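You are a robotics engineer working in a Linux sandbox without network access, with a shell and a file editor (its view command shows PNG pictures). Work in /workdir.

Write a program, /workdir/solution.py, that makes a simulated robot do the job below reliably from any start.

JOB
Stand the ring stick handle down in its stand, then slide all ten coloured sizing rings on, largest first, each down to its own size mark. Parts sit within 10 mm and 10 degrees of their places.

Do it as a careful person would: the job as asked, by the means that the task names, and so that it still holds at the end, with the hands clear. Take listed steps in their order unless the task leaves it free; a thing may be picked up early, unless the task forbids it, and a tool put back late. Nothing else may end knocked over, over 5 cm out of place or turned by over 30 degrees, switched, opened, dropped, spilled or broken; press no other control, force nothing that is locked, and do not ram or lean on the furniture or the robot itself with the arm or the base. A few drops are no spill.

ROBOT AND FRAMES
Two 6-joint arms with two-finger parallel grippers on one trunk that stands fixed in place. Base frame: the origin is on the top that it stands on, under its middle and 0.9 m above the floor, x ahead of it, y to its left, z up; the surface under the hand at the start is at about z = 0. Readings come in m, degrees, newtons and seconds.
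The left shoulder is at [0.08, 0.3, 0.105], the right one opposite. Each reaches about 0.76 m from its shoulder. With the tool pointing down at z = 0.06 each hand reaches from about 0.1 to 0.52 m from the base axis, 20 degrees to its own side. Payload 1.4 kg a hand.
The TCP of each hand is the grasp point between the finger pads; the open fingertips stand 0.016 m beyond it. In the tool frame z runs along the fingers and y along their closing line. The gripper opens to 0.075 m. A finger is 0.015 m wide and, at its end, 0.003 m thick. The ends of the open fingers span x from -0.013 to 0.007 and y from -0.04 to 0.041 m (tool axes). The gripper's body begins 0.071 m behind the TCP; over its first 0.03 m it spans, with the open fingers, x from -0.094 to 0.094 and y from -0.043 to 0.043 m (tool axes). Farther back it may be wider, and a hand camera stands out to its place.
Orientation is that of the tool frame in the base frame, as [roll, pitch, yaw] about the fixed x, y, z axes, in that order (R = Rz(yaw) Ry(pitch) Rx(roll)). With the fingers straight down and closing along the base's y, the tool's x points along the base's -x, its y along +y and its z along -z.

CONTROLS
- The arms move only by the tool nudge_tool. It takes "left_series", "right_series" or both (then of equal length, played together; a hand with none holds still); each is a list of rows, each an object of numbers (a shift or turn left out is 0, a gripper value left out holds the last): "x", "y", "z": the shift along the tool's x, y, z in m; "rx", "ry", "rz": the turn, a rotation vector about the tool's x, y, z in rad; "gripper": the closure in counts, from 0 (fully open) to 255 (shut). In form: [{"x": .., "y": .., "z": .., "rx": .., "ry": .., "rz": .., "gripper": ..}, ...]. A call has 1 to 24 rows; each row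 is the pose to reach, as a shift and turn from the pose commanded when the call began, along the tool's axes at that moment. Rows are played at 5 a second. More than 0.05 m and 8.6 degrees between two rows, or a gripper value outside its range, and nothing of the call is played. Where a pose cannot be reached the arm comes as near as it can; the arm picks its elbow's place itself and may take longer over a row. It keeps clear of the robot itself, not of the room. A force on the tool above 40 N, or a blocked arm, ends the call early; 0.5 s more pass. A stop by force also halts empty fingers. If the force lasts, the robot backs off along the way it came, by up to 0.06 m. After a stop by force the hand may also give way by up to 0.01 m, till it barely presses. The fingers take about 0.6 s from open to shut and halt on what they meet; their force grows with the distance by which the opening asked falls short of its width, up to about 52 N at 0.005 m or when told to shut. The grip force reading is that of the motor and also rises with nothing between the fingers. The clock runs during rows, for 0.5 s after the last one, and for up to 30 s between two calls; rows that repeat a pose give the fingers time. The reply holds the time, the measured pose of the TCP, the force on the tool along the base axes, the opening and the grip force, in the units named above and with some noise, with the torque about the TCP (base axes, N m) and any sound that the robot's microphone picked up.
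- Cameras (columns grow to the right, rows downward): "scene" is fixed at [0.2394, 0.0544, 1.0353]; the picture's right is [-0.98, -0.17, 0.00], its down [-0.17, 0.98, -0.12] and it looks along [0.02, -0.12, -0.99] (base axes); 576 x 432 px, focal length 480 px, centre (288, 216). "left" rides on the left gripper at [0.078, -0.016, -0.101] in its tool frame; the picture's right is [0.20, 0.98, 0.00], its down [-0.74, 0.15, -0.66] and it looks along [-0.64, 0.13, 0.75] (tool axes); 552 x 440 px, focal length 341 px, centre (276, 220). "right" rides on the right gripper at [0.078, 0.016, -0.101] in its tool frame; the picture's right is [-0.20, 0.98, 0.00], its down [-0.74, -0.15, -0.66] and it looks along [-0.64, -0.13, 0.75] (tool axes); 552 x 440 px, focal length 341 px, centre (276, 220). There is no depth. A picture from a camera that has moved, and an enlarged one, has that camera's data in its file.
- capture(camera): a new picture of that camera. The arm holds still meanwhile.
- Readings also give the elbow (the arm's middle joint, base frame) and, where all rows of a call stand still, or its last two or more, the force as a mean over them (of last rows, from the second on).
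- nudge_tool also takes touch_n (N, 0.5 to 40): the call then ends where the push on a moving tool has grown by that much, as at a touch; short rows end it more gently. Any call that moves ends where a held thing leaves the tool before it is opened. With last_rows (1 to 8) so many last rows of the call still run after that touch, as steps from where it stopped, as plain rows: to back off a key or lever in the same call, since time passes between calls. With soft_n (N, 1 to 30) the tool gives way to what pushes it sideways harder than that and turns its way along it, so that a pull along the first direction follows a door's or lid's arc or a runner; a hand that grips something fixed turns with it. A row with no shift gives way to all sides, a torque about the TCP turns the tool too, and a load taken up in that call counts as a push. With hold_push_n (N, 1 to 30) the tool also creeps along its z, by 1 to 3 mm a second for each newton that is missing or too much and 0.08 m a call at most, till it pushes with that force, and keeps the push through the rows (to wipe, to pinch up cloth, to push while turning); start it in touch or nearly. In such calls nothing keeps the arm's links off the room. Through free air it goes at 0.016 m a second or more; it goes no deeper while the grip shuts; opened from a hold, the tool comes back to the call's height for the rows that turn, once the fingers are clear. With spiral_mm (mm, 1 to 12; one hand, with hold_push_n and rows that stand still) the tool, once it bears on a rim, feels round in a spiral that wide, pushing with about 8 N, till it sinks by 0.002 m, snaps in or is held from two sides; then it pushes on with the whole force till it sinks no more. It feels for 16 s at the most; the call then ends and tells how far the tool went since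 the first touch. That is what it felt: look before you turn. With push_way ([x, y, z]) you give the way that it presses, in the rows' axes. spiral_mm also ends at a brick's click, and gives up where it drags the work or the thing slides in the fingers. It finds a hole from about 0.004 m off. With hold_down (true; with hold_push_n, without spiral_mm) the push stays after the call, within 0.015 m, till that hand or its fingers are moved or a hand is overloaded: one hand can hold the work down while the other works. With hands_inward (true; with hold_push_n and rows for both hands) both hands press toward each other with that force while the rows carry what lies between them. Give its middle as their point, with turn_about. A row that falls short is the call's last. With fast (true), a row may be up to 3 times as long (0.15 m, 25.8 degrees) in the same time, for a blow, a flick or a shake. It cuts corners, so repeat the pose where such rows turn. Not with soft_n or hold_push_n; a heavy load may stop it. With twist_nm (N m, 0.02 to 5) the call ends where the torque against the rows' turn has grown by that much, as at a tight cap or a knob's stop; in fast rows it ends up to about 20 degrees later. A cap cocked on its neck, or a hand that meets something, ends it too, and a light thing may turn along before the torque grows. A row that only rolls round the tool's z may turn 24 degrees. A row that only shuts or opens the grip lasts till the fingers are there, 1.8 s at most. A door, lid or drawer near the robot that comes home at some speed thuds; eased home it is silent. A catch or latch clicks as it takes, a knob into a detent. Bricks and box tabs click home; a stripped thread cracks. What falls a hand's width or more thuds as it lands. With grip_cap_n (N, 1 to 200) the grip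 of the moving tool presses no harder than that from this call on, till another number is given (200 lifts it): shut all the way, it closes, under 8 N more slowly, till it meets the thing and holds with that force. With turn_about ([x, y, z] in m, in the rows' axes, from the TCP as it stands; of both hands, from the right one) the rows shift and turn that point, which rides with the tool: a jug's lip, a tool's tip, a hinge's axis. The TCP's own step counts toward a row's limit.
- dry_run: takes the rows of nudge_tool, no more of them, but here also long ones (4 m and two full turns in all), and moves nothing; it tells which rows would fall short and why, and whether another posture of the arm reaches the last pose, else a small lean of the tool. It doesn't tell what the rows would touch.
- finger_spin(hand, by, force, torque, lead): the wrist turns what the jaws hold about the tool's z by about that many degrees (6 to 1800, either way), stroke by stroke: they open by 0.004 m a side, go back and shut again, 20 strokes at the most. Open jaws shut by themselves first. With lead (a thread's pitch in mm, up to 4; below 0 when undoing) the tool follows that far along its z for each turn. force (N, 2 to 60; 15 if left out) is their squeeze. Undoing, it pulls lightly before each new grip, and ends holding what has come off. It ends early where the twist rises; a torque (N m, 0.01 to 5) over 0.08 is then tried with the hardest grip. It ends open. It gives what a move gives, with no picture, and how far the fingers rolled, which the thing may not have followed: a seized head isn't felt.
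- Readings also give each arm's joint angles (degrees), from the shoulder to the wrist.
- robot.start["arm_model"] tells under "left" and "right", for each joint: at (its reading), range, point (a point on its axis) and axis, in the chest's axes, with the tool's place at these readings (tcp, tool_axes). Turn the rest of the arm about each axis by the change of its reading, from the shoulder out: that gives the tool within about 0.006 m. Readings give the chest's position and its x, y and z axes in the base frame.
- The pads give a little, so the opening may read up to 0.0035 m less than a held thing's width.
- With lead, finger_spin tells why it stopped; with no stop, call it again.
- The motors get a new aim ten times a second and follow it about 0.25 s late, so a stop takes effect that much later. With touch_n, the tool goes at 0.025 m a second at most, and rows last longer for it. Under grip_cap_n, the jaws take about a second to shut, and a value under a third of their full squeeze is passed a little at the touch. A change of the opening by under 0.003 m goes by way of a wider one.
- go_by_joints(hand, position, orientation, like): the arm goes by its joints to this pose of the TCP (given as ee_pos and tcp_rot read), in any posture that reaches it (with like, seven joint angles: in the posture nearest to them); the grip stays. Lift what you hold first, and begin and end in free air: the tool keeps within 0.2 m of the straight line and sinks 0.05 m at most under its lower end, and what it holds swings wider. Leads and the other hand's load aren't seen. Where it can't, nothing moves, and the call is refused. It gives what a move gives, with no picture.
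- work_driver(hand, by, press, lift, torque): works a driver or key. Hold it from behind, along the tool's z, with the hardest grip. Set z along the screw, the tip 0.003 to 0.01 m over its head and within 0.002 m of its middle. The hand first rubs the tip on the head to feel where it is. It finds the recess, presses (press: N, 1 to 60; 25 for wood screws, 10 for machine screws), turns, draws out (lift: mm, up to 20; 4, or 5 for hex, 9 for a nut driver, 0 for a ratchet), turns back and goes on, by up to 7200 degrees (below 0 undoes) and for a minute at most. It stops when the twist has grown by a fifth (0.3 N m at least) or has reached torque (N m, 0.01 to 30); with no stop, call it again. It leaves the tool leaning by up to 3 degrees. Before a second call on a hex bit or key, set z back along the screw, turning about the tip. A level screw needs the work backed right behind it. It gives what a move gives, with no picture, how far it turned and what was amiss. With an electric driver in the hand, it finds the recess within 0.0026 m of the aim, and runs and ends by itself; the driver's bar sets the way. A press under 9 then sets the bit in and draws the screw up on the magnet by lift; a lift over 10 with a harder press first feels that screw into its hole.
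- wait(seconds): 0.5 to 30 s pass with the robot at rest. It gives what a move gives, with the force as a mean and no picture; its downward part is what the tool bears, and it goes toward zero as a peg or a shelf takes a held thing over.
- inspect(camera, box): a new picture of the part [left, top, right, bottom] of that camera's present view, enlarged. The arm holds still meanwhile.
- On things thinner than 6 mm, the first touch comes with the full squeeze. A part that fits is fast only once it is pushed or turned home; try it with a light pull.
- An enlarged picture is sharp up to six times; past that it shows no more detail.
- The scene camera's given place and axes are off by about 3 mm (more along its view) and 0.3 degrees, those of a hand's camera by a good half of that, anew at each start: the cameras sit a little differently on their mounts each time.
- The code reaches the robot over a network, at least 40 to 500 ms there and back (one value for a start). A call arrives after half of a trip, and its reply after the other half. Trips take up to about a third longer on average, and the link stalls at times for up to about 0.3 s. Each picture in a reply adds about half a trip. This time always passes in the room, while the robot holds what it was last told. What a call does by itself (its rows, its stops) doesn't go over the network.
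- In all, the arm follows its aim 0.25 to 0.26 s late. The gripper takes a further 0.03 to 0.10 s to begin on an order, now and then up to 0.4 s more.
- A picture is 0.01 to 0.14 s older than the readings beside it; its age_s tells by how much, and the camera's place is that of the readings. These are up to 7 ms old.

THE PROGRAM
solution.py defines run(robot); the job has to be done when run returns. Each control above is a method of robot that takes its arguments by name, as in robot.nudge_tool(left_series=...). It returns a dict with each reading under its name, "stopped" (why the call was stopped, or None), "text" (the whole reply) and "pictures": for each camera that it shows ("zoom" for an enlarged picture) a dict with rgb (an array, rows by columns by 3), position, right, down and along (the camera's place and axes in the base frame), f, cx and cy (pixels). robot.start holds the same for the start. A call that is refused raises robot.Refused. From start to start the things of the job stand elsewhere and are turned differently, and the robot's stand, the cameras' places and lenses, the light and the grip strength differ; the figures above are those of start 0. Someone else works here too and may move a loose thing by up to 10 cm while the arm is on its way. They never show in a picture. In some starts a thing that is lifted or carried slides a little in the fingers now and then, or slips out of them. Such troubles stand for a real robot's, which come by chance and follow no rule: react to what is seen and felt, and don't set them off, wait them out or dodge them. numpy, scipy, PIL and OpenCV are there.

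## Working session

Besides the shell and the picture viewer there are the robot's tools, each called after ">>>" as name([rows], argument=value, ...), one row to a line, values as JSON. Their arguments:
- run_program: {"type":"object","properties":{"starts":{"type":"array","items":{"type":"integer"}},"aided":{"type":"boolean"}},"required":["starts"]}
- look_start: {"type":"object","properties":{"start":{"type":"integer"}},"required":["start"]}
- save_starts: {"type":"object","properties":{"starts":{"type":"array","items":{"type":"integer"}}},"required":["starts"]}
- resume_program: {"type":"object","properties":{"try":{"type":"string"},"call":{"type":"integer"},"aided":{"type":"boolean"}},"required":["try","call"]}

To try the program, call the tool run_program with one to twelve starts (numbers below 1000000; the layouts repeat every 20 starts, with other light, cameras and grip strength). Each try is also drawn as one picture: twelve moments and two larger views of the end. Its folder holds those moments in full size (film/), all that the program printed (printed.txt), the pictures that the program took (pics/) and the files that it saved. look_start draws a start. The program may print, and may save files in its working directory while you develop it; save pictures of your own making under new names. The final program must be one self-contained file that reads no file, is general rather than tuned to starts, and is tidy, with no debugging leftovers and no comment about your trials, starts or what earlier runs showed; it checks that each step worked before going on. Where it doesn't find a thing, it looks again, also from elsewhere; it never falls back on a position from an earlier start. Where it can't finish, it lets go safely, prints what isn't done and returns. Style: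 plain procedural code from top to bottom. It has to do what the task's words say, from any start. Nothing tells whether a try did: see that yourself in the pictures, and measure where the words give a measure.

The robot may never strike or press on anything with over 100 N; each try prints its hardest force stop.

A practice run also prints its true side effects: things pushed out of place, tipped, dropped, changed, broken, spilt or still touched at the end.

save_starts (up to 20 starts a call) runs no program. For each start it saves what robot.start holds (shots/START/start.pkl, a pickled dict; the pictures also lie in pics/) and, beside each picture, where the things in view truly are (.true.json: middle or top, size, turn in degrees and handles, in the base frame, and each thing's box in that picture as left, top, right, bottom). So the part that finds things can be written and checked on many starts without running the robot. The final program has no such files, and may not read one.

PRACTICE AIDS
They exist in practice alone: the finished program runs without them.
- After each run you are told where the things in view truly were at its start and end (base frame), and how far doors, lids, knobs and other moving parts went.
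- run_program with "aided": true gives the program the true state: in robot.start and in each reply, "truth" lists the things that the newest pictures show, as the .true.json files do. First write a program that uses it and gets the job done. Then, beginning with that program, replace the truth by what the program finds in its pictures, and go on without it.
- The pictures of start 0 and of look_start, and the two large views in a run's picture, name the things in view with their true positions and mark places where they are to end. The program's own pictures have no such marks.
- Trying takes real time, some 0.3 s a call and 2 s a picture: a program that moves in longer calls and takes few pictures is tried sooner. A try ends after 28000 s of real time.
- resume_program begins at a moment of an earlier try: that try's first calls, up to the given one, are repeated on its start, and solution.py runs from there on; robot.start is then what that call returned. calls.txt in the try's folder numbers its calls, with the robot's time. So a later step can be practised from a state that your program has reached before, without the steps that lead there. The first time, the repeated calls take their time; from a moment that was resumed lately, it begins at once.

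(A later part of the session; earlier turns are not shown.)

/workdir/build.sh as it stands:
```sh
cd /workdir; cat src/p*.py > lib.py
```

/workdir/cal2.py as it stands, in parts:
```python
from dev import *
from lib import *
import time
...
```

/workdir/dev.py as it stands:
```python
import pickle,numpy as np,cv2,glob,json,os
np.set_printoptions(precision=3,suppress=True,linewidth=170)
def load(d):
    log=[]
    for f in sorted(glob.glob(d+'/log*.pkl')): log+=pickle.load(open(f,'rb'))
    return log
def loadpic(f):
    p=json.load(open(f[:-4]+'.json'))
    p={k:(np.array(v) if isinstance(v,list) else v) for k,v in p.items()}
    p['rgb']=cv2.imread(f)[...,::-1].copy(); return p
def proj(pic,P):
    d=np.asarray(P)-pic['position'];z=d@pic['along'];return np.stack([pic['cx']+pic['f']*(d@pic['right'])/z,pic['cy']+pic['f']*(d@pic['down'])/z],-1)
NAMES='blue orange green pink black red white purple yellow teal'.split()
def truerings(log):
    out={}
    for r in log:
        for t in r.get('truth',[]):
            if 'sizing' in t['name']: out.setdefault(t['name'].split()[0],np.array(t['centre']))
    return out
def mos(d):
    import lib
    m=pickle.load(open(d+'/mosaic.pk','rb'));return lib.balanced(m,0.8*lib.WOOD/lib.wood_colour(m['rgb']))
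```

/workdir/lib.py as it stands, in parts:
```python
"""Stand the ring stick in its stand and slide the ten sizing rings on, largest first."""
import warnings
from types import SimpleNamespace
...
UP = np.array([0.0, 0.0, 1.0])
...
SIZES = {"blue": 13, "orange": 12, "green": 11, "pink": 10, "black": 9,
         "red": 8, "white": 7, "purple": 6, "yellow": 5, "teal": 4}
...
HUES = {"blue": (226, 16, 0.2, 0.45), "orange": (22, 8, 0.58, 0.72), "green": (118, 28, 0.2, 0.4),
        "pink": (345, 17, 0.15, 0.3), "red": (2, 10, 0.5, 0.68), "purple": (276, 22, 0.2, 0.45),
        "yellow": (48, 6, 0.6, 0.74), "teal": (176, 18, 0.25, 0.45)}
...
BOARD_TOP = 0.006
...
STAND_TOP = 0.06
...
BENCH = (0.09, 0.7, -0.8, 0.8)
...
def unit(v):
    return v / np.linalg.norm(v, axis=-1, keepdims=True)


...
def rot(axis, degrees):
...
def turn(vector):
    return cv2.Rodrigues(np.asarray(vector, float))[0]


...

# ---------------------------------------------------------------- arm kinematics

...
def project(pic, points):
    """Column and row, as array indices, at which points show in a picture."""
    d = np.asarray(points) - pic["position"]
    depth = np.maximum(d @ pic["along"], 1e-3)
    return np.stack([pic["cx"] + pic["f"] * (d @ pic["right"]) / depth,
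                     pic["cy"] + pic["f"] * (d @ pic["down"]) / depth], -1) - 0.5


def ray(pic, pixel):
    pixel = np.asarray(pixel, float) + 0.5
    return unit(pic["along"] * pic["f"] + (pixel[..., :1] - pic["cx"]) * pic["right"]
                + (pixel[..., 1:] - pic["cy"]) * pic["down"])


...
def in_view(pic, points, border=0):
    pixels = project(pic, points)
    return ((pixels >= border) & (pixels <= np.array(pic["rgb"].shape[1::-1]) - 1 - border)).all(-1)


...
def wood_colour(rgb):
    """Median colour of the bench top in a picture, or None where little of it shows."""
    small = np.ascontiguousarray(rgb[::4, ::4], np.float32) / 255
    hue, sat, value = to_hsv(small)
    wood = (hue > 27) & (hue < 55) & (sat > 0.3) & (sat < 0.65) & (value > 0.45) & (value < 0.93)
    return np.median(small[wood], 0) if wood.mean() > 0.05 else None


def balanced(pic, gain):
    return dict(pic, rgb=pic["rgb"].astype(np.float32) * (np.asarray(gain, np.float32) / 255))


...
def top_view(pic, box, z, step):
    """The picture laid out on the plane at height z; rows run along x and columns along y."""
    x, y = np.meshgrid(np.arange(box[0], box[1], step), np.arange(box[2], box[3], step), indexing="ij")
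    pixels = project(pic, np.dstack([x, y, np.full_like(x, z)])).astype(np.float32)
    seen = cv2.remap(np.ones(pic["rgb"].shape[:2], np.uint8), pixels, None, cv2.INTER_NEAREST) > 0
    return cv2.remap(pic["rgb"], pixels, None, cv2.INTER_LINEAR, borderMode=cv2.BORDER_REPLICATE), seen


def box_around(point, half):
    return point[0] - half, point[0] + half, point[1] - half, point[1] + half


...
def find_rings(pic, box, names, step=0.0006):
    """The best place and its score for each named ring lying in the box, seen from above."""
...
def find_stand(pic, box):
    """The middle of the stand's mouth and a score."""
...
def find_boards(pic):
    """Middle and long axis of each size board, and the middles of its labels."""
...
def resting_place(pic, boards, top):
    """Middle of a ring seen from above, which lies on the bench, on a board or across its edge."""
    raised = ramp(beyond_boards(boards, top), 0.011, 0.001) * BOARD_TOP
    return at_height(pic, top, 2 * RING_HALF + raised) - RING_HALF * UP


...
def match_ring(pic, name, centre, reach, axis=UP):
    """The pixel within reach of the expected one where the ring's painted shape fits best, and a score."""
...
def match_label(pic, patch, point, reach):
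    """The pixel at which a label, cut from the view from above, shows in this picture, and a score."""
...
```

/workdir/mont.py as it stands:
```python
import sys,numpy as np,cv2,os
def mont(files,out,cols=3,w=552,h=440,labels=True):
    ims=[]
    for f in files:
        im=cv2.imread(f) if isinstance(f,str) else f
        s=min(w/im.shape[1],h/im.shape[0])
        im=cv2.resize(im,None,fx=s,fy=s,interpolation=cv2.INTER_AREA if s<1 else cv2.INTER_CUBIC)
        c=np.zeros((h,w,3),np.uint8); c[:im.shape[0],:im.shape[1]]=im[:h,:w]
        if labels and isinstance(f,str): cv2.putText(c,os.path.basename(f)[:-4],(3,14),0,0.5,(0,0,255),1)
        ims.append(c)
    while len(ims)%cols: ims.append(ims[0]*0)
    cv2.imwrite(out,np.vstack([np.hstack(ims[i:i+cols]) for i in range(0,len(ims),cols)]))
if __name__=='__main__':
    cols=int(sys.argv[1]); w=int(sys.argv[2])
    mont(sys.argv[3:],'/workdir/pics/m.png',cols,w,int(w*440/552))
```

```bash
cd /workdir; cp lib.py lib_old.py; sed -i 's/from lib import/from lib_old import/' cal2.py; python3 - <<'E'
s=open('src/p1_base.py').read()
i=s.index('# ---------------------------------------------------------------- arm kinematics')
s=s[:i]+'''def gap_to_segment(points, start, end):
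    share = np.clip((points - start) @ (end - start) / ((end - start) @ (end - start)), 0, 1)
    return np.linalg.norm(points - start - share[..., None] * (end - start), axis=-1)


# ---------------------------------------------------------------- the arms

DOWN = np.diag([-1.0, 1.0, -1.0])
LIMITS = np.array([[-148, 173], [-88, 118], [16, 175], [-88, 88], [10, 170], [-118, 118]], float)
UPPER_ARM = 0.264
FOREARM = np.array([0.245, 0.0, 0.06])
WRIST_LINK = 0.074
WRIST = np.array([-0.044, 0.0, -0.1663])
# For each joint in degrees: how far it trails its command, its play, and its give for each N m.
FRICTION = np.array([0.4, 0.75, 1.05, 0.85, 0.85, 0.85])
PLAY = np.array([0.15, 0.0, 0.0, 0.0, 0.14, 0.09])
FLEX = np.array([0.0, 0.02, 0.12, 0.24, 0.0, 0.0])
PARKED = np.array([-85.0, -25, 95, 80, 90, 0])
OPENING = 0.075
# Balls that cover the gripper's body: x, y and z in the tool frame, and the radius.
BODY_BALLS = np.array([[x, y, -0.074, 0.025] for x in (-0.078, -0.044, -0.01) for y in (-0.026, 0.026)])
FINGER_BALLS = np.array([[0, 0.003, 0.008, 0.008], [-0.007, 0.006, -0.01, 0.014], [-0.014, 0.01, -0.035, 0.021],
                         [-0.045, 0.01, -0.05, 0.016]])


def make_arm(hand, side):
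    along = unit(np.array([-0.6428, 0.1333 * side, 0.7544]))
    right = unit(np.cross(along, UP))
    return SimpleNamespace(hand=hand, side=side, root=np.array([0.06, 0.3 * side, 0.105]),
                           shift=np.zeros(3), offsets=np.zeros(6), flex=FLEX, slack=np.zeros(6),
                           mount=np.array([0.0778, -0.0161 * side, -0.1012]),
                           lens=np.column_stack([right, np.cross(along, right), along]),
                           reading=np.zeros(6), command=np.zeros(6), width=OPENING, load=np.zeros((0, 4)))


def links(arm, q):
    """Shoulder, elbow, both wrist points, the TCP and the tool's axes for six joint angles."""
    axes = rot("z", -arm.side * q[0])
    shoulder = arm.root + arm.shift + 0.02 * axes[:, 0]
    axes = axes @ rot("y", q[1])
    elbow = shoulder + UPPER_ARM * axes[:, 2]
    axes = axes @ rot("y", q[2] - 90)
    knuckle = elbow + axes @ FOREARM
    axes = axes @ rot("y", q[3] - 90)
    wrist = knuckle - WRIST_LINK * axes[:, 2]
    axes = axes @ rot("x", arm.side * (q[4] - 90)) @ rot("z", arm.side * q[5]) @ DOWN
    return shoulder, elbow, knuckle, wrist, wrist - axes @ WRIST, axes


def forward(arm, q):
    return links(arm, q)[4:]


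def inverse(arm, tcp, axes):
    """Joint angles for a pose of the tool with the elbow up, or None where it is too far."""
    wrist = tcp + axes @ WRIST - arm.root - arm.shift
    yaw = np.degrees(np.arctan2(wrist[1], wrist[0]))
    m = rot("z", -yaw) @ axes @ DOWN
    pitch = np.arctan2(m[0, 2], m[2, 2])
    swing = -np.degrees(np.arcsin(np.clip(m[1, 2], -1, 1)))
    roll = np.degrees(np.arctan2(m[1, 0], m[1, 1]))
    out = np.hypot(wrist[0], wrist[1]) - 0.02 + WRIST_LINK * np.sin(pitch)
    rise = wrist[2] + WRIST_LINK * np.cos(pitch)
    fore = np.hypot(FOREARM[0], FOREARM[2])
    cosine = (out ** 2 + rise ** 2 - UPPER_ARM ** 2 - fore ** 2) / (2 * UPPER_ARM * fore)
    if abs(cosine) > 1:
        return None
    bend = np.arccos(cosine)
    shoulder = np.degrees(np.arctan2(out, rise) - np.arctan2(fore * np.sin(bend), UPPER_ARM + fore * cosine))
    elbow = np.degrees(bend + np.arctan2(FOREARM[2], FOREARM[0]))
    return np.array([-arm.side * yaw, shoulder, elbow, np.degrees(pitch) + 180 - shoulder - elbow,
                     90 + arm.side * swing, arm.side * roll])


def joint_margin(q):
    return -99.0 if q is None else min((q - LIMITS[:, 0]).min(), (LIMITS[:, 1] - q).min())


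def leaning(heading, tilt):
    """Tool axes with the fingers swung forward from straight down; they close level."""
    return rot("z", heading) @ rot("y", -tilt) @ DOWN


def bearing_from(arm, point):
    d = point - arm.root - arm.shift
    return np.degrees(np.arctan2(d[1], d[0]))


def weight_torque(arm, q):
    """About how hard the arm's own weight turns each joint, in N m."""
    shoulder, elbow, knuckle, wrist, _, axes = links(arm, q)
    outward = rot("z", -arm.side * q[0])[:, 0]
    weights = [(11.8, (shoulder + elbow) / 2), (8.8, (elbow + knuckle) / 2), (8.3, (knuckle + 3 * wrist) / 4),
               (5.9, wrist + 0.06 * axes[:, 2])]
    pitching = [sum(weight * (middle - joint) @ outward for weight, middle in weights[index:])
                for index, joint in enumerate((shoulder, elbow, knuckle))]
    return np.array([0, *pitching, 0, 0])


def angles(arm):
    """Where the joints truly stand, going by the motors' readings and the arm's calibration."""
    q = arm.reading + arm.offsets + arm.slack
    return q + arm.flex * weight_torque(arm, q)


def camera_pose(arm, q):
    tcp, axes = forward(arm, q)
    right, down, along = (axes @ arm.lens).T
    return {"position": tcp + axes @ arm.mount, "right": right, "down": down, "along": along}


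def arm_balls(arm, q):
    """Centres and radii of balls that cover the moving part of an arm and what it holds."""
    shoulder, elbow, knuckle, wrist, tcp, axes = links(arm, q)
    crook = elbow + rot("z", -arm.side * q[0]) @ rot("y", q[1] + q[2] - 90) @ [0.06, 0, 0.06]
    finger = FINGER_BALLS + [0, arm.width / 2, 0, 0]
    camera = [[0.089, -0.018 * arm.side, -0.111, 0.018], [0.045, -0.01 * arm.side, -0.115, 0.02]]
    tool = np.vstack([BODY_BALLS, finger, finger * [1, -1, 1, 1], camera, arm.load])
    limbs = np.vstack([np.linspace(shoulder, elbow, 6)[2:], np.linspace(crook, knuckle, 5),
                       wrist, wrist + 0.045 * axes[:, 2]])
    return np.vstack([tcp + tool[:, :3] @ axes.T, limbs]), np.concatenate([tool[:, 3], [0.048] * len(limbs)])


'''
open('src/p1_base.py','w').write(s)
E
cat > src/p3_motion.py <<'E'
# ---------------------------------------------------------------- moving

def take_readings(job, reply):
    for arm in job.arms:
        reading = np.array(reply[arm.hand + "_joint angles"], float)[[0, 1, 3, 4, 5, 6]]
        arm.slack = np.clip(arm.slack + arm.reading - reading, -PLAY, PLAY)
        arm.reading, arm.width = reading, reply[arm.hand + "_width"]


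def anchor(job, arm):
    """Command the pose that the arm is in, so that the rows to come start from a known one."""
    arm.command = arm.reading
    tcp, axes = forward(arm, arm.reading)
    with warnings.catch_warnings():
        warnings.simplefilter("ignore")
        orientation = Rotation.from_matrix(axes).as_euler("xyz", degrees=True)
    try:
        take_readings(job, job.robot.go_by_joints(hand=arm.hand, position=(tcp - arm.shift).tolist(),
                                                  orientation=orientation.tolist(),
                                                  like=np.insert(arm.reading, 2, 0).tolist()))
    except job.robot.Refused as refusal:
        print(f"The {arm.hand} arm goes on from its readings: {refusal}")


def play(job, arm, commands, pace=1.0, **options):
    """Lead the motors through these angles; returns why the move was stopped, or None."""
    poses = [forward(arm, arm.command)]
    for start, end in zip([arm.command, *commands], commands):
        for count in range(1, 400):
            steps = [forward(arm, q) for q in np.linspace(start, end, count + 1)]
            if all(np.linalg.norm(a[0] - b[0]) < 0.045 * pace
                   and np.trace(a[1].T @ b[1]) > 1 + 2 * np.cos(0.14 * pace) for a, b in zip(steps, steps[1:])):
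                break
        poses += steps[1:]
    arm.command = commands[-1]
    for part in np.array_split(np.arange(1, len(poses)), (len(poses) + 22) // 24):
        origin, frame = poses[part[0] - 1]
        rows = [[*(tcp - origin) @ frame, *Rotation.from_matrix(frame.T @ axes).as_rotvec()]
                for tcp, axes in poses[part[0]:part[-1] + 1]]
        series = [dict(zip(("x", "y", "z", "rx", "ry", "rz"), map(float, row))) for row in rows]
        reply = job.robot.nudge_tool(**{arm.hand + "_series": series}, **options)
        take_readings(job, reply)
        if reply["stopped"]:
            anchor(job, arm)
            return reply["stopped"]
    return None


def motor_angles(arm, q):
    return q - arm.offsets - arm.flex * weight_torque(arm, q)


def follow(job, arm, path, pace=1.0, **options):
    """Take the joints along a path, leading each by as much as its friction holds it back."""
    commands, last, way = [], angles(arm), np.zeros(6)
    for q in path:
        moving = abs(q - last) > 0.1
        way, last = np.where(moving, np.sign(q - last), way), np.where(moving, q, last)
        commands.append(motor_angles(arm, q) + way * (FRICTION + PLAY))
    return play(job, arm, commands + [commands[-1]] * 3 + [commands[-1] - way * FRICTION], pace, **options)


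def set_fingers(job, arm, width, force=200):
    row = {"gripper": float(np.clip(255 * (1 - width / OPENING), 0, 255))}
    take_readings(job, job.robot.nudge_tool(**{arm.hand + "_series": [row] * 4}, grip_cap_n=force))


def straight(arm, q, tcp, axes, step=0.01):
    """Joint angles along the straight line from a posture to a pose, or None where it leaves the arm's reach."""
    start, first = forward(arm, q)
    swing = Rotation.from_matrix(axes @ first.T).as_rotvec()
    count = int(max(np.linalg.norm(tcp - start), 0.15 * np.linalg.norm(swing)) / step) + 1
    path = [inverse(arm, start + share * (tcp - start), turn(share * swing) @ first)
            for share in np.linspace(0, 1, count + 1)[1:]]
    return path if min(map(joint_margin, path)) > 0 else None


def other_arm(job, arm):
    return job.arms[job.arms[0] is arm]


def clearance(job, arm, q, stick=True):
    """The arm's least distance from the tall things about it, and its least height over the bench."""
    centres, radii = arm_balls(arm, q)
    posts = [(np.zeros(3), UP, 0.045)] + [(a.root - 0.1 * UP, a.root, 0.055) for a in job.arms]
    if job.stand is not None:
        foot = job.stand - STAND_TOP * UP
        posts += [(foot, foot + 0.045 * UP, 0.025), (foot - 0.03 * UP, foot - 0.02 * UP, 0.055)]
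    if job.tip is not None and stick:
        posts.append((job.stand, job.tip - 0.01 * UP, 0.014))
    others, sizes = arm_balls(other_arm(job, arm), angles(other_arm(job, arm)))
    gaps = [gap_to_segment(centres, start, end) - radius for start, end, radius in posts]
    gaps.append((np.linalg.norm(centres[:, None] - others, axis=2) - sizes).min(1) - 0.02)
    return (np.min(gaps, 0) - radii).min(), (centres[:, 2] - radii).min()


def route(job, arm, start, goal):
    """Postures that lead from one to another clear of everything, or None."""
    need = np.min([clearance(job, arm, start), clearance(job, arm, goal), (0.035, 0.055)], 0) - 0.004

    def free(a, b):
        between = np.linspace(a, b, int(abs(b - a).max() / 3) + 3)[1:-1]
        return all((clearance(job, arm, q) >= need).all() for q in job.chance.permutation(between))

    options = [[goal]]
    for tucked in ([-25, 110, 70], [-25, 95, 80], [-42, 112, 80], [-15, 55, 85]):
        first, last = (np.concatenate([end[:1], tucked, end[4:]]) for end in (start, goal))
        options += [[first, goal], [last, goal], [(first + last) / 2, goal], [first, last, goal]]
    for spread in np.linspace(5, 40, 150):
        options.append([*(np.linspace(start, goal, 4)[1:3] + job.chance.normal(0, spread, 6)), goal])
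    for path in sorted(options, key=lambda p: np.linalg.norm(np.diff([start, *p], axis=0), axis=1).sum()):
        if all(joint_margin(q) > 3 for q in path[:-1]) and all(free(a, b) for a, b in zip([start, *path], path)):
            return path
    return None


def travel(job, arm, goal, pace=1.0):
    """Take the arm to a posture through free air; returns whether it got there."""
    path = route(job, arm, angles(arm), goal)
    return path is not None and not follow(job, arm, path, pace) and abs(angles(arm) - goal).max() < 5


E
cat > src/p4_look.py <<'E'
# ---------------------------------------------------------------- looking

def zoom_box(pic, point, size):
    """The part of a camera's view that shows a thing of this size round a point."""
    whole = np.array(pic["rgb"].shape[1::-1], float)
    part = whole * np.clip(size * pic["f"] / max((point - pic["position"]) @ pic["along"], 0.05) / whole[1], 1 / 6, 1)
    corner = np.clip(project(pic, point) - part / 2, 0, whole - part)
    return [int(round(edge)) for edge in (*corner, *(corner + part))]


def hand_view(job, arm, q):
    return dict(job.robot.start["pictures"][arm.hand], **camera_pose(arm, q))


def look(job, arm, point=None, size=None):
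    """A picture of a hand's camera with its calibrated place, enlarged round a point if one is given."""
    if point is None:
        pic = job.robot.capture(camera=arm.hand)["pictures"][arm.hand]
    else:
        box = zoom_box(hand_view(job, arm, angles(arm)), point, size)
        pic = job.robot.inspect(camera=arm.hand, box=box)["pictures"]["zoom"]
    return dict(balanced(pic, 1.0), **camera_pose(arm, angles(arm)))


def scene_pose(job, error):
    """The scene camera's place after a shift and a turn of the one that it is said to have."""
    given = job.robot.start["pictures"]["scene"]
    pose = {name: turn(np.radians(error[3:])) @ given[name] for name in ("right", "down", "along")}
    return dict(pose, position=given["position"] + error[:3])


def overview(job):
    """The whole bench from above, put together from enlarged pictures with their exposures evened out."""
    whole = job.robot.capture(camera="scene")["pictures"]["scene"]
    height, width = whole["rgb"].shape[:2]
    rows = []
    for top in range(0, height, height // 4):
        rows.append([])
        for left in range(0, width, width // 4):
            box = [left, top, left + width // 4, top + height // 4]
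            tile = job.robot.inspect(camera="scene", box=box)["pictures"]["zoom"]["rgb"].astype(np.float32)
            small = cv2.resize(tile, None, fx=0.25, fy=0.25, interpolation=cv2.INTER_AREA)
            rows[-1].append(tile * np.median((whole["rgb"][top:box[3], left:box[2]] + 1.0) / (small + 1)))
    pic = dict(scene_pose(job, job.scene_error), rgb=np.vstack([np.hstack(row) for row in rows]),
               f=4 * whole["f"], cx=4 * whole["cx"], cy=4 * whole["cy"])
    wood = wood_colour(pic["rgb"])
    return balanced(pic, 1.0 if wood is None else 0.8 / wood[0])


# ---------------------------------------------------------------- calibration

# How far each unknown may be off. An arm: six joint zeros, the give of three joints, the place of its foot
# and the aim of its camera. The scene camera: its place and its aim.
ARM_DOUBT = np.array([0.7, 1.2, 2, 2.5, 2, 2.5, 0.03, 0.06, 0.15, 0.015, 0.015, 0.015, 0.2, 0.2, 0.2])
SCENE_DOUBT = np.array([0.003, 0.003, 0.006, 0.3, 0.3, 0.3])


def adjusted(arm, error):
    return SimpleNamespace(**dict(vars(arm), offsets=arm.offsets + error[:6], shift=arm.shift + error[9:12],
                                  flex=arm.flex + [0, *error[6:9], 0, 0], lens=arm.lens @ turn(np.radians(error[12:]))))


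def landmarks(job, above):
    """The rings and the boards' labels as the scene camera shows them, for the hands' cameras to find."""
    marks = [SimpleNamespace(name=name, point=point, patch=None) for name, point in job.rings.items()]
    for point in (label for board in job.boards for label in board.labels):
        patch = top_view(above, box_around(point - 0.00025, 0.02), BOARD_TOP, 0.0005)[0][:80, :80]
        marks.append(SimpleNamespace(name=None, point=point, patch=cv2.resize(patch, (40, 40), interpolation=cv2.INTER_AREA)))
    return marks


def well_seen(pic, points):
    distance = np.linalg.norm(points - pic["position"], axis=-1)
    return in_view(pic, points, 10) & (distance < 0.65) & (pic["position"][2] > 0.42 * distance)


def telling_postures(job, arm, marks, count):
    """Postures from which the landmarks tell the most about the arm's errors."""
    points = np.array([mark.point for mark in marks])
    nudged = [adjusted(arm, error) for error in np.diag(ARM_DOUBT / 100)]
    options = []
    for q in job.chance.uniform([-35, -30, 30, 10, 50, -80], [80, 50, 120, 82, 130, 80], (4000, 6)):
        pic = hand_view(job, arm, q)
        seen = points[well_seen(pic, points) & (project(pic, points)[:, 1] < 0.95 * pic["cy"])]
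        if len(options) < 150 and len(seen) >= 4 and min(clearance(job, arm, q)) > 0.08:
            pixels = [project(hand_view(job, a, q + a.offsets + a.flex * weight_torque(arm, q)), seen).ravel()
                      for a in [arm, *nudged]]
            slopes = 100 * (np.array(pixels[1:]) - pixels[0])
            options.append((q, slopes @ slopes.T))
    known, chosen = np.eye(len(ARM_DOUBT)), []
    while options and len(chosen) < count:
        q, told = options.pop(np.argmax([np.linalg.slogdet(known + told)[1] for _, told in options]))
        known, chosen = known + told, chosen + [q]
    return sorted(chosen, key=lambda q: q[5])


def sightings(pic, marks, reach):
    """Indices of the landmarks found within so many pixels of their expected places, and their pixels."""
    found = []
    for index, mark in enumerate(marks):
        if not well_seen(pic, mark.point):
            continue
        if mark.name is None:
            span = 1.2 * reach / pic["f"] * np.linalg.norm(mark.point - pic["position"])
            pixel, score = match_label(pic, mark.patch, mark.point, round(span, 3))
            sure = score > 0.75
        else:
            pixel, score = match_ring(pic, mark.name, mark.point, reach)
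            sure = score > 0.3 and (mark.name in HUES or reach < 10)
        if sure:
            found.append((index, *pixel))
    found = np.reshape(found, (-1, 3))
    return found[:, 0].astype(int), found[:, 1:]


def fit_errors(job, above, marks, views):
    """The errors of both arms and of the scene camera that make all pictures agree."""
    doubt = np.concatenate([ARM_DOUBT, ARM_DOUBT, SCENE_DOUBT])
    points = np.array([mark.point for mark in marks])
    from_above = project(above, points)

    def unpack(unknowns):
        left, right, scene = np.split(unknowns * doubt, [len(ARM_DOUBT), 2 * len(ARM_DOUBT)])
        pic = dict(above, **scene_pose(job, job.scene_error + scene))
        rays = ray(pic, from_above)
        places = pic["position"] + rays * (points[:, 2:] - pic["position"][2]) / rays[:, 2:]
        arms = [adjusted(view.arm, left if view.arm.hand == "left" else right) for view in views]
        pics = [dict(view.pic, **camera_pose(arm, angles(arm))) for view, arm in zip(views, arms)]
        return (left, right, scene), places, pics

    def misfit(unknowns, found, scatter):
        _, places, pics = unpack(unknowns)
        off = np.concatenate([(project(pic, places[which]) - pixels).ravel()
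                              for pic, (which, pixels) in zip(pics, found)])
        return np.concatenate([1.5 * np.sign(off) * np.sqrt(np.log1p((off / scatter) ** 2)), unknowns])

    unknowns = np.zeros(len(doubt))
    for reach, scatter in ((50, 6), (20, 2), (8, 0.7)):
        _, places, pics = unpack(unknowns)
        for mark, place in zip(marks, places):
            mark.point = place
        found = [sightings(pic, marks, reach) for pic in pics]
        unknowns = least_squares(misfit, unknowns, args=(found, scatter), max_nfev=12).x
    errors, places, pics = unpack(unknowns)
    agreeing = [(np.linalg.norm(project(pic, places[which]) - pixels, axis=1) < 1.5).sum()
                for pic, (which, pixels) in zip(pics, found)]
    return errors, np.array(agreeing)


def calibrate(job, above):
    marks, views = landmarks(job, above), []
    for arm in job.arms:
        for q in telling_postures(job, arm, marks, 9):
            if travel(job, arm, q):
                views.append(SimpleNamespace(arm=copy(arm), pic=look(job, arm)))
        travel(job, arm, PARKED)
    errors, agreeing = fit_errors(job, above, marks, views)
    for arm, error in zip(job.arms, errors):
        vars(arm).update(vars(adjusted(arm, error)))
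    job.scene_error = job.scene_error + errors[2]
    return errors, agreeing


E
sed -i 's/^import warnings$/import warnings\nfrom copy import copy/' src/p1_base.py
cat > dbg.py <<'E'

# ======== development only
import pickle,time
np.set_printoptions(precision=4,suppress=True,linewidth=200)
LOG=[];TRUTH={}
class Spy:
    def __init__(s,r):
        s._r=r;s.start=r.start;s.Refused=r.Refused;s.n=0;s.last=r.start;s.note(r.start)
    def note(s,r):
        for t in r.get('truth') or []: TRUTH[t['name']]=t
    def __getattr__(s,k):
        f=getattr(s._r,k)
        def g(**a):
            s.n+=1;r=f(**a);s.note(r)
            if 'left_width' in r: s.last=r
            if r.get('stopped'): print('   STOPPED',s.n,r['stopped'])
            return r
        return g
def keep(job,tag,pic=None,**k):
    if pic is not None:
        fn='k%03d_%s.png'%(len(LOG),tag);cv2.imwrite(fn,np.uint8(np.clip(pic['rgb'][...,::-1]*255+.5,0,255)));pic=dict(pic,rgb=None,file=fn)
    LOG.append(dict(tag=tag,pic=pic,n=job.robot.n,arms=[copy(a) for a in job.arms],truth=dict(TRUTH),stand=job.stand,tip=job.tip,**k))
def dump(): pickle.dump(LOG,open('log.pkl','wb'))
def tru(n): return np.array(TRUTH[n if 'stick' in n else n+' sizing ring']['centre'])
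E
cat > e4.py <<'E'
def survey(job,above):
    job.boards=find_boards(above)
    job.rings={n:resting_place(above,job.boards,p) for n,(p,s) in find_rings(above,BENCH,SIZES).items()}
    job.stand=find_stand(above,BENCH)[0]
def begin(robot):
    robot=Spy(robot)
    job=SimpleNamespace(robot=robot,arms=[make_arm('left',1),make_arm('right',-1)],stand=None,tip=None,scene_error=np.zeros(6),chance=np.random.default_rng(0))
    take_readings(job,robot.start)
    for arm in job.arms:
        anchor(job,arm);print(travel(job,arm,PARKED))
    t=time.process_time()
    above=overview(job);survey(job,above);print(time.process_time()-t)
    print(calibrate(job,above),time.process_time()-t)
    above.update(scene_pose(job,job.scene_error));survey(job,above);job.above=above
    print(np.array([job.rings[n]-tru(n) for n in SIZES]).T*1e3,job.stand-tru('ring stick stand'))
    return job
def run(robot):
    try: main(begin(robot))
    finally: dump()
def main(job):
    for arm in job.arms:
        for q in ([-40,-10,95,80,90,0],[-10,-10,85,80,90,0]):
            travel(job,arm,np.array(q,float));p,R=forward(arm,angles(arm))
            for s in (-1,1): keep(job,'fing',look(job,arm,p+R@[.0065,s*.0385,.016],.02))
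    arm=job.arms[0]
    for w in (.02,0):
        set_fingers(job,arm,w,10);p,R=forward(arm,angles(arm));keep(job,'shut',look(job,arm,p+R@[.0065,0,.016],.02))
    q=inverse(arm,np.array([.33,.05,.3]),leaning(-45,42));travel(job,arm,q)
    S=np.array([1,1,1,1,1,1.]);B=FRICTION
    for tag,prof in (('slow',[-1]*3+[1.25,1.5,1.75,2,2,2,2,3]),('jump',[-1]*3+[2,2,2,2,3]),('mid',[-1]*3+[1.5,2,2,2,3])):
        E=[]
        for i in range(10):
            t=q+job.chance.uniform(-.5,.5,6)
            play(job,arm,[t-S*(B+1.2) if a<0 else t if a==3 else t+S*(B+1.2*(a-2)) for a in prof]);E.append(arm.reading-t)
        print(tag,np.mean(E,0),np.std(E,0))
E
sh build.sh; cat lib.py dbg.py e4.py > solution.py
```

```text
(no output)
```

>>> run_program(starts=[0,6], aided=true)

```text
start 0: the program crashed; ended at 21 s after 23 calls; force stops 0; side effects: none; picture: runs/008_start0/film.png
truly, at the start (base frame, m): ring stick stand middle [0.35, 0.085, 0.03], turned -100.0 degrees; ring stick middle [0.487, -0.036, 0.01], turned 90.0 degrees; black sizing ring middle [0.453, 0.231, 0.004], turned 115.0 degrees; blue sizing ring middle [0.45, 0.179, 0.004], turned 158.0 degrees; purple sizing ring middle [0.459, 0.124, 0.004], turned 56.0 degrees; green sizing ring middle [0.21, 0.166, 0.01], turned 33.0 degrees; teal sizing ring middle [0.326, -0.147, 0.004], turned 75.0 degrees; white sizing ring middle [0.311, -0.078, 0.004], turned 143.0 degrees; orange sizing ring middle [0.489, -0.103, 0.004], turned 159.0 degrees; yellow sizing ring middle [0.325, -0.321, 0.004], turned 13.0 degrees; red sizing ring middle [0.301, -0.006, 0.004], turned -164.0 degrees; pink sizing ring middle [0.244, -0.202, 0.01], turned -164.0 degrees; brass wire spool middle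 [0.502, 0.37, 0.011], turned -90.0 degrees; wire nippers handle middle [0.555, 0.276, 0.007], turned to 20.0 degrees (shut 20.0, open 0.0); wire nippers middle [0.575, 0.245, 0.007], turned -142.0 degrees; wrapped bead ring middle [0.455, 0.487, 0.004], turned -90.0 degrees
truly, at the end (base frame, m): ring stick stand middle [0.35, 0.085, 0.03], turned -100.0 degrees; ring stick middle [0.487, -0.036, 0.01], turned 90.0 degrees; black sizing ring middle [0.453, 0.231, 0.004], turned 115.0 degrees; blue sizing ring middle [0.45, 0.179, 0.004], turned 158.0 degrees; purple sizing ring middle [0.459, 0.124, 0.004], turned 56.0 degrees; green sizing ring middle [0.21, 0.166, 0.01], turned 33.0 degrees; teal sizing ring middle [0.326, -0.147, 0.004], turned 75.0 degrees; white sizing ring middle [0.311, -0.078, 0.004], turned 143.0 degrees; orange sizing ring middle [0.489, -0.103, 0.004], turned 159.0 degrees; yellow sizing ring middle [0.325, -0.321, 0.004], turned 13.0 degrees; red sizing ring middle [0.301, -0.006, 0.004], turned -164.0 degrees; pink sizing ring middle [0.244, -0.202, 0.01], turned -164.0 degrees; ring size board middle [0.21, 0.155, 0.003], turned -100.0 degrees; wrapped bead ring middle [0.455, 0.487, 0.004], turned -90.0 degrees
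truly, parts that move: wire nippers handle turns from 20 (shut) to 0 (open) degrees: 20 at the start, 20 to 20 on the way, 20 at the end; chain-nose pliers handle turns from 34 (shut) to 0 (open) degrees: 34 at the start, 34 to 34 on the way, 34 at the end
t):
  File "<frozen runpy>", line 203, in _run_module_as_main
  File "<frozen runpy>", line 88, in _run_code
  File "solution.py", line 837, in run
    try: main(begin(robot))
              ~~~~~^^^^^^^
  File "solution.py", line 832, in begin
    print(calibrate(job,above),time.process_time()-t)
          ~~~~~~~~~^^^^^^^^^^^
  File "solution.py", line 789, in calibrate
    errors, agreeing = fit_errors(job, above, marks, views)
                       ~~~~~~~~~~^^^^^^^^^^^^^^^^^^^^^^^^^^
  File "solution.py", line 775, in fit_errors
    unknowns = least_squares(misfit, unknowns, args=(found, scatter), max_nfev=12).x
               ~~~~~~~~~~~~~^^^^^^^^^^^^^^^^^^^^^^^^^^^^^^^^^^^^^^^^^^^^^^^^^^^^^^
    return func(*args, **kwargs)
    vector_fun = VectorFunction(
        fun_wrapped,
    ...<6 lines>...
        workers=workers
    )
    self._update_fun()
    ~~~~~~~~~~~~~~~~^^
    self.f = self.fun_wrapped(xp_copy(self.x))
             ~~~~~~~~~~~~~~~~^^^^^^^^^^^^^^^^^
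    return np.atleast_1d(self.fun(x))
                         ~~~~~~~~^^^
    return self.f(x, *self.args, **self.kwargs)
           ~~~~~~^^^^^^^^^^^^^^^^^^^^^^^^^^^^^^
  File "solution.py", line 765, in misfit
    off = np.concatenate([(project(pic, places[which]) - pixels).ravel()
                          for pic, (which, pixels) in zip(pics, found)])
ValueError: need at least one array to concatenate

start 6: the program crashed; ended at 26 s after 23 calls; force stops 0; side effects: none; picture: runs/008_start6/film.png
truly, at the start (base frame, m): ring stick stand middle [0.581, 0.204, 0.03], turned 172.0 degrees; ring stick middle [0.487, 0.064, 0.01], turned 90.0 degrees; black sizing ring middle [0.218, 0.094, 0.004], turned 50.0 degrees; blue sizing ring middle [0.344, 0.415, 0.004], turned -140.0 degrees; green sizing ring middle [0.396, 0.007, 0.004], turned 93.0 degrees; white sizing ring middle [0.388, -0.101, 0.004], turned -79.0 degrees; orange sizing ring middle [0.438, -0.002, 0.004], turned 89.0 degrees; red sizing ring middle [0.392, 0.113, 0.004], turned -144.0 degrees; stone bead middle [0.507, 0.228, 0.003], turned -94.0 degrees; ring size board middle [0.226, 0.265, 0.003], turned -90.0 degrees; wire nippers handle middle [0.555, 0.376, 0.007], turned to 20.0 degrees (shut 20.0, open 0.0); wire nippers middle [0.575, 0.345, 0.007], turned -142.0 degrees; chain-nose pliers handle middle [0.584, -0.251, 0.005], turned to 34.0 degrees (shut 34.0, open 0.0); chain-nose pliers middle [0.585, -0.292, 0.005], turned -170.0 degrees; brass wire spool middle [0.502, 0.47, 0.011], turned -90.0 degrees; bench brush middle [0.341, -0.512, 0.008], turned 5.0 degrees
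truly, at the end (base frame, m): ring stick stand middle [0.581, 0.204, 0.03], turned 172.0 degrees; ring stick middle [0.487, 0.064, 0.01], turned 90.0 degrees; black sizing ring middle [0.218, 0.094, 0.004], turned 50.0 degrees; blue sizing ring middle [0.344, 0.415, 0.004], turned -140.0 degrees; green sizing ring middle [0.396, 0.007, 0.004], turned 93.0 degrees; white sizing ring middle [0.388, -0.101, 0.004], turned -79.0 degrees; orange sizing ring middle [0.438, -0.002, 0.004], turned 89.0 degrees; red sizing ring middle [0.392, 0.113, 0.004], turned -144.0 degrees; steel bench block middle [0.33, 0.6, 0.01], turned -82.0 degrees; ring size board middle [0.226, 0.265, 0.003], turned -90.0 degrees; polishing cloth middle [0.344, -0.656, 0.009], its own corners [[0.28, -0.606, 0.005], [0.277, -0.688, 0.001], [0.425, -0.721, 0.001], [0.388, -0.571, 0.001]], 67% lying open
truly, parts that move: wire nippers handle turns from 20 (shut) to 0 (open) degrees: 20 at the start, 20 to 20 on the way, 20 at the end; chain-nose pliers handle turns from 34 (shut) to 0 (open) degrees: 34 at the start, 34 to 34 on the way, 34 at the end
t):
  File "<frozen runpy>", line 203, in _run_module_as_main
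  File "<frozen runpy>", line 88, in _run_code
  File "solution.py", line 837, in run
    try: main(begin(robot))
              ~~~~~^^^^^^^
  File "solution.py", line 832, in begin
    print(calibrate(job,above),time.process_time()-t)
          ~~~~~~~~~^^^^^^^^^^^
  File "solution.py", line 789, in calibrate
    errors, agreeing = fit_errors(job, above, marks, views)
                       ~~~~~~~~~~^^^^^^^^^^^^^^^^^^^^^^^^^^
  File "solution.py", line 775, in fit_errors
    unknowns = least_squares(misfit, unknowns, args=(found, scatter), max_nfev=12).x
               ~~~~~~~~~~~~~^^^^^^^^^^^^^^^^^^^^^^^^^^^^^^^^^^^^^^^^^^^^^^^^^^^^^^
    return func(*args, **kwargs)
    vector_fun = VectorFunction(
        fun_wrapped,
    ...<6 lines>...
        workers=workers
    )
    self._update_fun()
    ~~~~~~~~~~~~~~~~^^
    self.f = self.fun_wrapped(xp_copy(self.x))
             ~~~~~~~~~~~~~~~~^^^^^^^^^^^^^^^^^
    return np.atleast_1d(self.fun(x))
                         ~~~~~~~~^^^
    return self.f(x, *self.args, **self.kwargs)
           ~~~~~~^^^^^^^^^^^^^^^^^^^^^^^^^^^^^^
  File "solution.py", line 765, in misfit
    off = np.concatenate([(project(pic, places[which]) - pixels).ravel()
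                          for pic, (which, pixels) in zip(pics, found)])
ValueError: need at least one array to concatenate
```

```bash
cd /workdir; cat runs/008*/printed.txt; ls runs/008_start0; python3 mont.py 5 330 runs/008_*/k*.png
```

```text
True
True
3.614221754
Traceback (most recent call last):
  File "solution.py", line 837, in run
    try: main(begin(robot))
              ~~~~~^^^^^^^
  File "solution.py", line 832, in begin
    print(calibrate(job,above),time.process_time()-t)
          ~~~~~~~~~^^^^^^^^^^^
  File "solution.py", line 789, in calibrate
    errors, agreeing = fit_errors(job, above, marks, views)
                       ~~~~~~~~~~^^^^^^^^^^^^^^^^^^^^^^^^^^
  File "solution.py", line 775, in fit_errors
    unknowns = least_squares(misfit, unknowns, args=(found, scatter), max_nfev=12).x
               ~~~~~~~~~~~~~^^^^^^^^^^^^^^^^^^^^^^^^^^^^^^^^^^^^^^^^^^^^^^^^^^^^^^
  File "solution.py", line 765, in misfit
    off = np.concatenate([(project(pic, places[which]) - pixels).ravel()
ValueError: need at least one array to concatenate
True
True
3.825592798
Traceback (most recent call last):
  File "solution.py", line 837, in run
    try: main(begin(robot))
              ~~~~~^^^^^^^
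  File "solution.py", line 832, in begin
    print(calibrate(job,above),time.process_time()-t)
          ~~~~~~~~~^^^^^^^^^^^
  File "solution.py", line 789, in calibrate
    errors, agreeing = fit_errors(job, above, marks, views)
                       ~~~~~~~~~~^^^^^^^^^^^^^^^^^^^^^^^^^^
  File "solution.py", line 775, in fit_errors
    unknowns = least_squares(misfit, unknowns, args=(found, scatter), max_nfev=12).x
               ~~~~~~~~~~~~~^^^^^^^^^^^^^^^^^^^^^^^^^^^^^^^^^^^^^^^^^^^^^^^^^^^^^^
  File "solution.py", line 765, in misfit
    off = np.concatenate([(project(pic, places[which]) - pixels).ravel()
ValueError: need at least one array to concatenate
calls.txt
film
film.png
log.pkl
pics
printed.txt
solution.py[ WARN:0@0.008] global loadsave.cpp:275 findDecoder imread_('runs/008_*/k*.png'): can't open/read file: check file path/integrity
Traceback (most recent call last):
  File "/workdir/mont.py", line 15, in <module>
    mont(sys.argv[3:],'/workdir/pics/m.png',cols,w,int(w*440/552))
    ~~~~^^^^^^^^^^^^^^^^^^^^^^^^^^^^^^^^^^^^^^^^^^^^^^^^^^^^^^^^^^
  File "/workdir/mont.py", line 6, in mont
    s=min(w/im.shape[1],h/im.shape[0])
            ^^^^^^^^
AttributeError: 'NoneType' object has no attribute 'shape'
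```

```bash
cd /workdir; python3 - <<'E'
s=open('src/p1_base.py').read()
s=s.replace('''    limbs = np.vstack([np.linspace(shoulder, elbow, 6)[2:], np.linspace(crook, knuckle, 5),
                       wrist, wrist + 0.045 * axes[:, 2]])
''','''    limbs = np.vstack([elbow, np.linspace(crook, knuckle, 5), wrist, wrist + 0.045 * axes[:, 2]])
''').replace('''    shoulder, elbow, knuckle, wrist, tcp, axes = links(arm, q)
    crook''','''    _, elbow, knuckle, wrist, tcp, axes = links(arm, q)
    crook''').replace("cover the moving part of an arm and what","cover an arm from its elbow on, and what")
open('src/p1_base.py','w').write(s)
s=open('src/p3_motion.py').read()
s=s.replace('''    posts = [(np.zeros(3), UP, 0.045)] + [(a.root - 0.1 * UP, a.root, 0.055) for a in job.arms]
''','''    other = other_arm(job, arm)
    posts = [(np.zeros(3), UP, 0.045), (*links(other, other.reading)[:2], 0.06)]
    posts += [(each.root - 0.1 * UP, each.root, 0.055) for each in job.arms]
''').replace("arm_balls(other_arm(job, arm), angles(other_arm(job, arm)))","arm_balls(other, other.reading)")
open('src/p3_motion.py','w').write(s)
s=open('e4.py').read()
s=s.replace('''    finally: dump()''','''    except Exception:
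        import traceback;print(''.join(traceback.format_exc().splitlines(True)[-9:]))
    dump()''')
open('e4.py','w').write(s)
E
sh build.sh; cat lib.py dbg.py e4.py > solution.py
```

```text
(no output)
```

>>> run_program(starts=[0], aided=true)

```text
start 0: the program ran to its end; ended at 203 s after 109 calls; force stops 0; side effects: none; picture: runs/009_start0/film.png
truly, at the start (base frame, m): ring stick stand middle [0.35, 0.085, 0.03], turned -100.0 degrees; ring stick middle [0.487, -0.036, 0.01], turned 90.0 degrees; black sizing ring middle [0.453, 0.231, 0.004], turned 115.0 degrees; blue sizing ring middle [0.45, 0.179, 0.004], turned 158.0 degrees; purple sizing ring middle [0.459, 0.124, 0.004], turned 56.0 degrees; green sizing ring middle [0.21, 0.166, 0.01], turned 33.0 degrees; teal sizing ring middle [0.326, -0.147, 0.004], turned 75.0 degrees; white sizing ring middle [0.311, -0.078, 0.004], turned 143.0 degrees; orange sizing ring middle [0.489, -0.103, 0.004], turned 159.0 degrees; yellow sizing ring middle [0.325, -0.321, 0.004], turned 13.0 degrees; red sizing ring middle [0.301, -0.006, 0.004], turned -164.0 degrees; pink sizing ring middle [0.244, -0.202, 0.01], turned -164.0 degrees; brass wire spool middle [0.502, 0.37, 0.011], turned -90.0 degrees; wire nippers handle middle [0.555, 0.276, 0.007], turned to 20.0 degrees (shut 20.0, open 0.0); wire nippers middle [0.575, 0.245, 0.007], turned -142.0 degrees; wrapped bead ring middle [0.455, 0.487, 0.004], turned -90.0 degrees
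truly, at the end (base frame, m): ring stick stand middle [0.35, 0.085, 0.03], turned -100.0 degrees; ring stick middle [0.487, -0.036, 0.01], turned 90.0 degrees; black sizing ring middle [0.453, 0.231, 0.004], turned 115.0 degrees; blue sizing ring middle [0.45, 0.179, 0.004], turned 158.0 degrees; purple sizing ring middle [0.459, 0.124, 0.004], turned 56.0 degrees; teal sizing ring middle [0.326, -0.147, 0.004], turned 75.0 degrees; white sizing ring middle [0.311, -0.078, 0.004], turned 143.0 degrees; orange sizing ring middle [0.489, -0.103, 0.004], turned 159.0 degrees; yellow sizing ring middle [0.325, -0.321, 0.004], turned 13.0 degrees; red sizing ring middle [0.301, -0.006, 0.004], turned -164.0 degrees; pink sizing ring middle [0.244, -0.202, 0.01], turned -164.0 degrees; ring size board middle [0.21, -0.163, 0.003], turned -87.0 degrees; ring size board middle [0.21, 0.155, 0.003], turned -100.0 degrees; stone bead middle [0.507, 0.128, 0.003], turned -94.0 degrees; bench brush middle [0.341, -0.612, 0.008], turned 5.0 degrees; chain-nose pliers handle middle [0.584, -0.351, 0.005], turned to 34.0 degrees (shut 34.0, open 0.0)
truly, parts that move: wire nippers handle turns from 20 (shut) to 0 (open) degrees: 20 at the start, 20 to 20 on the way, 20 at the end; chain-nose pliers handle turns from 34 (shut) to 0 (open) degrees: 34 at the start, 34 to 34 on the way, 34 at the end
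True
True
3.607654022
((array([ 0.4435,  1.047 , -0.8807,  3.1826, -0.7302,  2.4307, -0.0612,  0.0901, -0.1747,  0.0045,  0.0052, -0.0003, -0.4349,  0.2262, -0.2305]), array([ 0.2211,  0.1252, -0.0143, -4.9454,  0.592 , -0.2756,  0.0355, -0.0501,  0.2473, -0.0311, -0.0017,  0.0055, -0.0776, -0.3011,  0.2812]), array([ 0.0011, -0.0001,  0.0036, -0.2319,  0.3385,  0.1298])), array([4, 6, 4, 5, 7, 1, 7, 5, 8, 5, 0, 3, 5, 2, 6, 1, 6, 4])) 8.647030129000001
[[-13.8475 -13.5404 -13.9736 -14.339  -13.2906 -13.8442 -13.7462 -13.4588 -13.9224 -13.4076]
 [ -0.6665  -1.5134  -0.8363  -1.4847  -0.9515  -1.4779  -1.0756  -0.8789  -1.8609  -1.1873]
 [  0.       0.       0.       0.       0.       0.       0.       0.       0.       0.    ]] [-0.0127 -0.0007  0.03  ]
slow [-0.0384  0.0056  0.1768 -0.1675 -0.0462 -0.1257] [0.1069 0.2296 0.2808 0.2336 0.1243 0.1143]
jump [-0.0422  0.0922 -0.0729 -0.0334  0.1146 -0.036 ] [0.1188 0.2271 0.3577 0.1733 0.1463 0.1646]
mid [-0.0491 -0.0486  0.3762 -0.3351  0.0139 -0.1385] [0.145  0.3159 0.46   0.2284 0.2158 0.21  ]
```

```bash
cd /workdir; cat runs/009*/printed.txt; python3 mont.py 5 330 runs/009_*/k*.png
```

```text
True
True
3.607654022
((array([ 0.4435,  1.047 , -0.8807,  3.1826, -0.7302,  2.4307, -0.0612,  0.0901, -0.1747,  0.0045,  0.0052, -0.0003, -0.4349,  0.2262, -0.2305]), array([ 0.2211,  0.1252, -0.0143, -4.9454,  0.592 , -0.2756,  0.0355, -0.0501,  0.2473, -0.0311, -0.0017,  0.0055, -0.0776, -0.3011,  0.2812]), array([ 0.0011, -0.0001,  0.0036, -0.2319,  0.3385,  0.1298])), array([4, 6, 4, 5, 7, 1, 7, 5, 8, 5, 0, 3, 5, 2, 6, 1, 6, 4])) 8.647030129000001
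[[-13.8475 -13.5404 -13.9736 -14.339  -13.2906 -13.8442 -13.7462 -13.4588 -13.9224 -13.4076]
 [ -0.6665  -1.5134  -0.8363  -1.4847  -0.9515  -1.4779  -1.0756  -0.8789  -1.8609  -1.1873]
 [  0.       0.       0.       0.       0.       0.       0.       0.       0.       0.    ]] [-0.0127 -0.0007  0.03  ]
slow [-0.0384  0.0056  0.1768 -0.1675 -0.0462 -0.1257] [0.1069 0.2296 0.2808 0.2336 0.1243 0.1143]
jump [-0.0422  0.0922 -0.0729 -0.0334  0.1146 -0.036 ] [0.1188 0.2271 0.3577 0.1733 0.1463 0.1646]
mid [-0.0491 -0.0486  0.3762 -0.3351  0.0139 -0.1385] [0.145  0.3159 0.46   0.2284 0.2158 0.21  ]
```

View /workdir/pics/m.png

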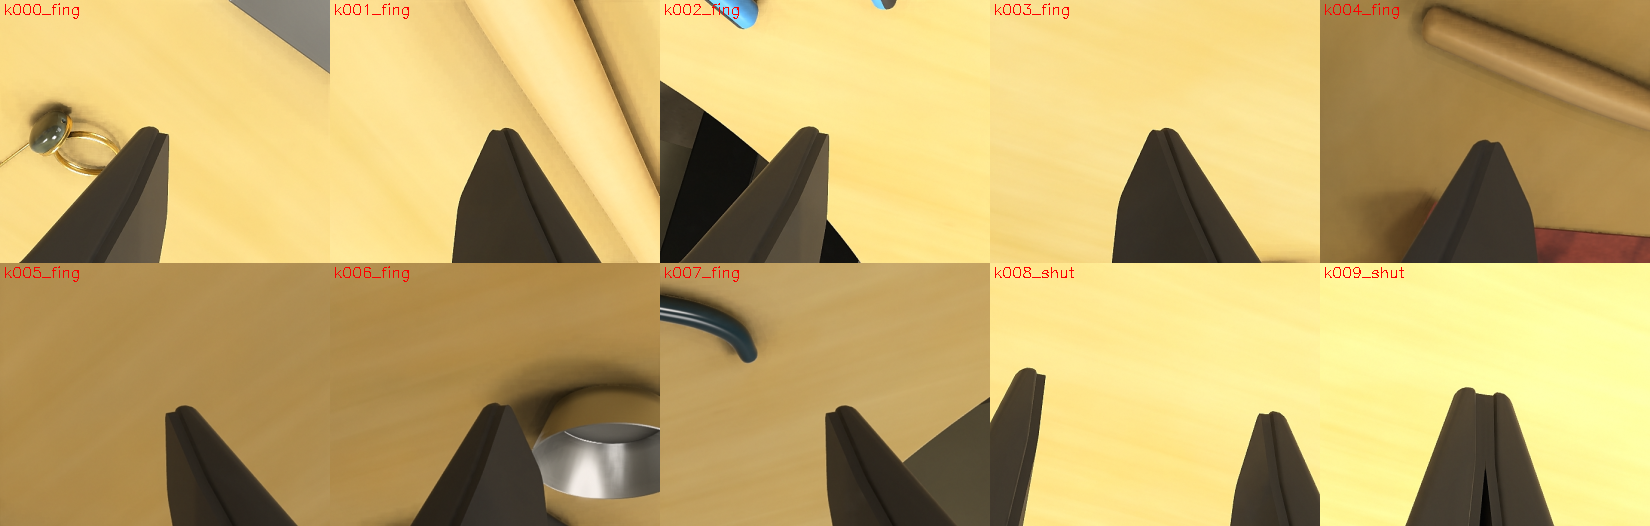

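```bash
cd /workdir; python3 - <<'E'
import glob,mont
f=sorted(glob.glob('runs/009_start0/pics/*_left.png'))[1:]+sorted(glob.glob('runs/009_start0/pics/*_right.png'))[1:]
mont.mont(f,'pics/m2.png',6,260,207)
E
```

```text
(no output)
```

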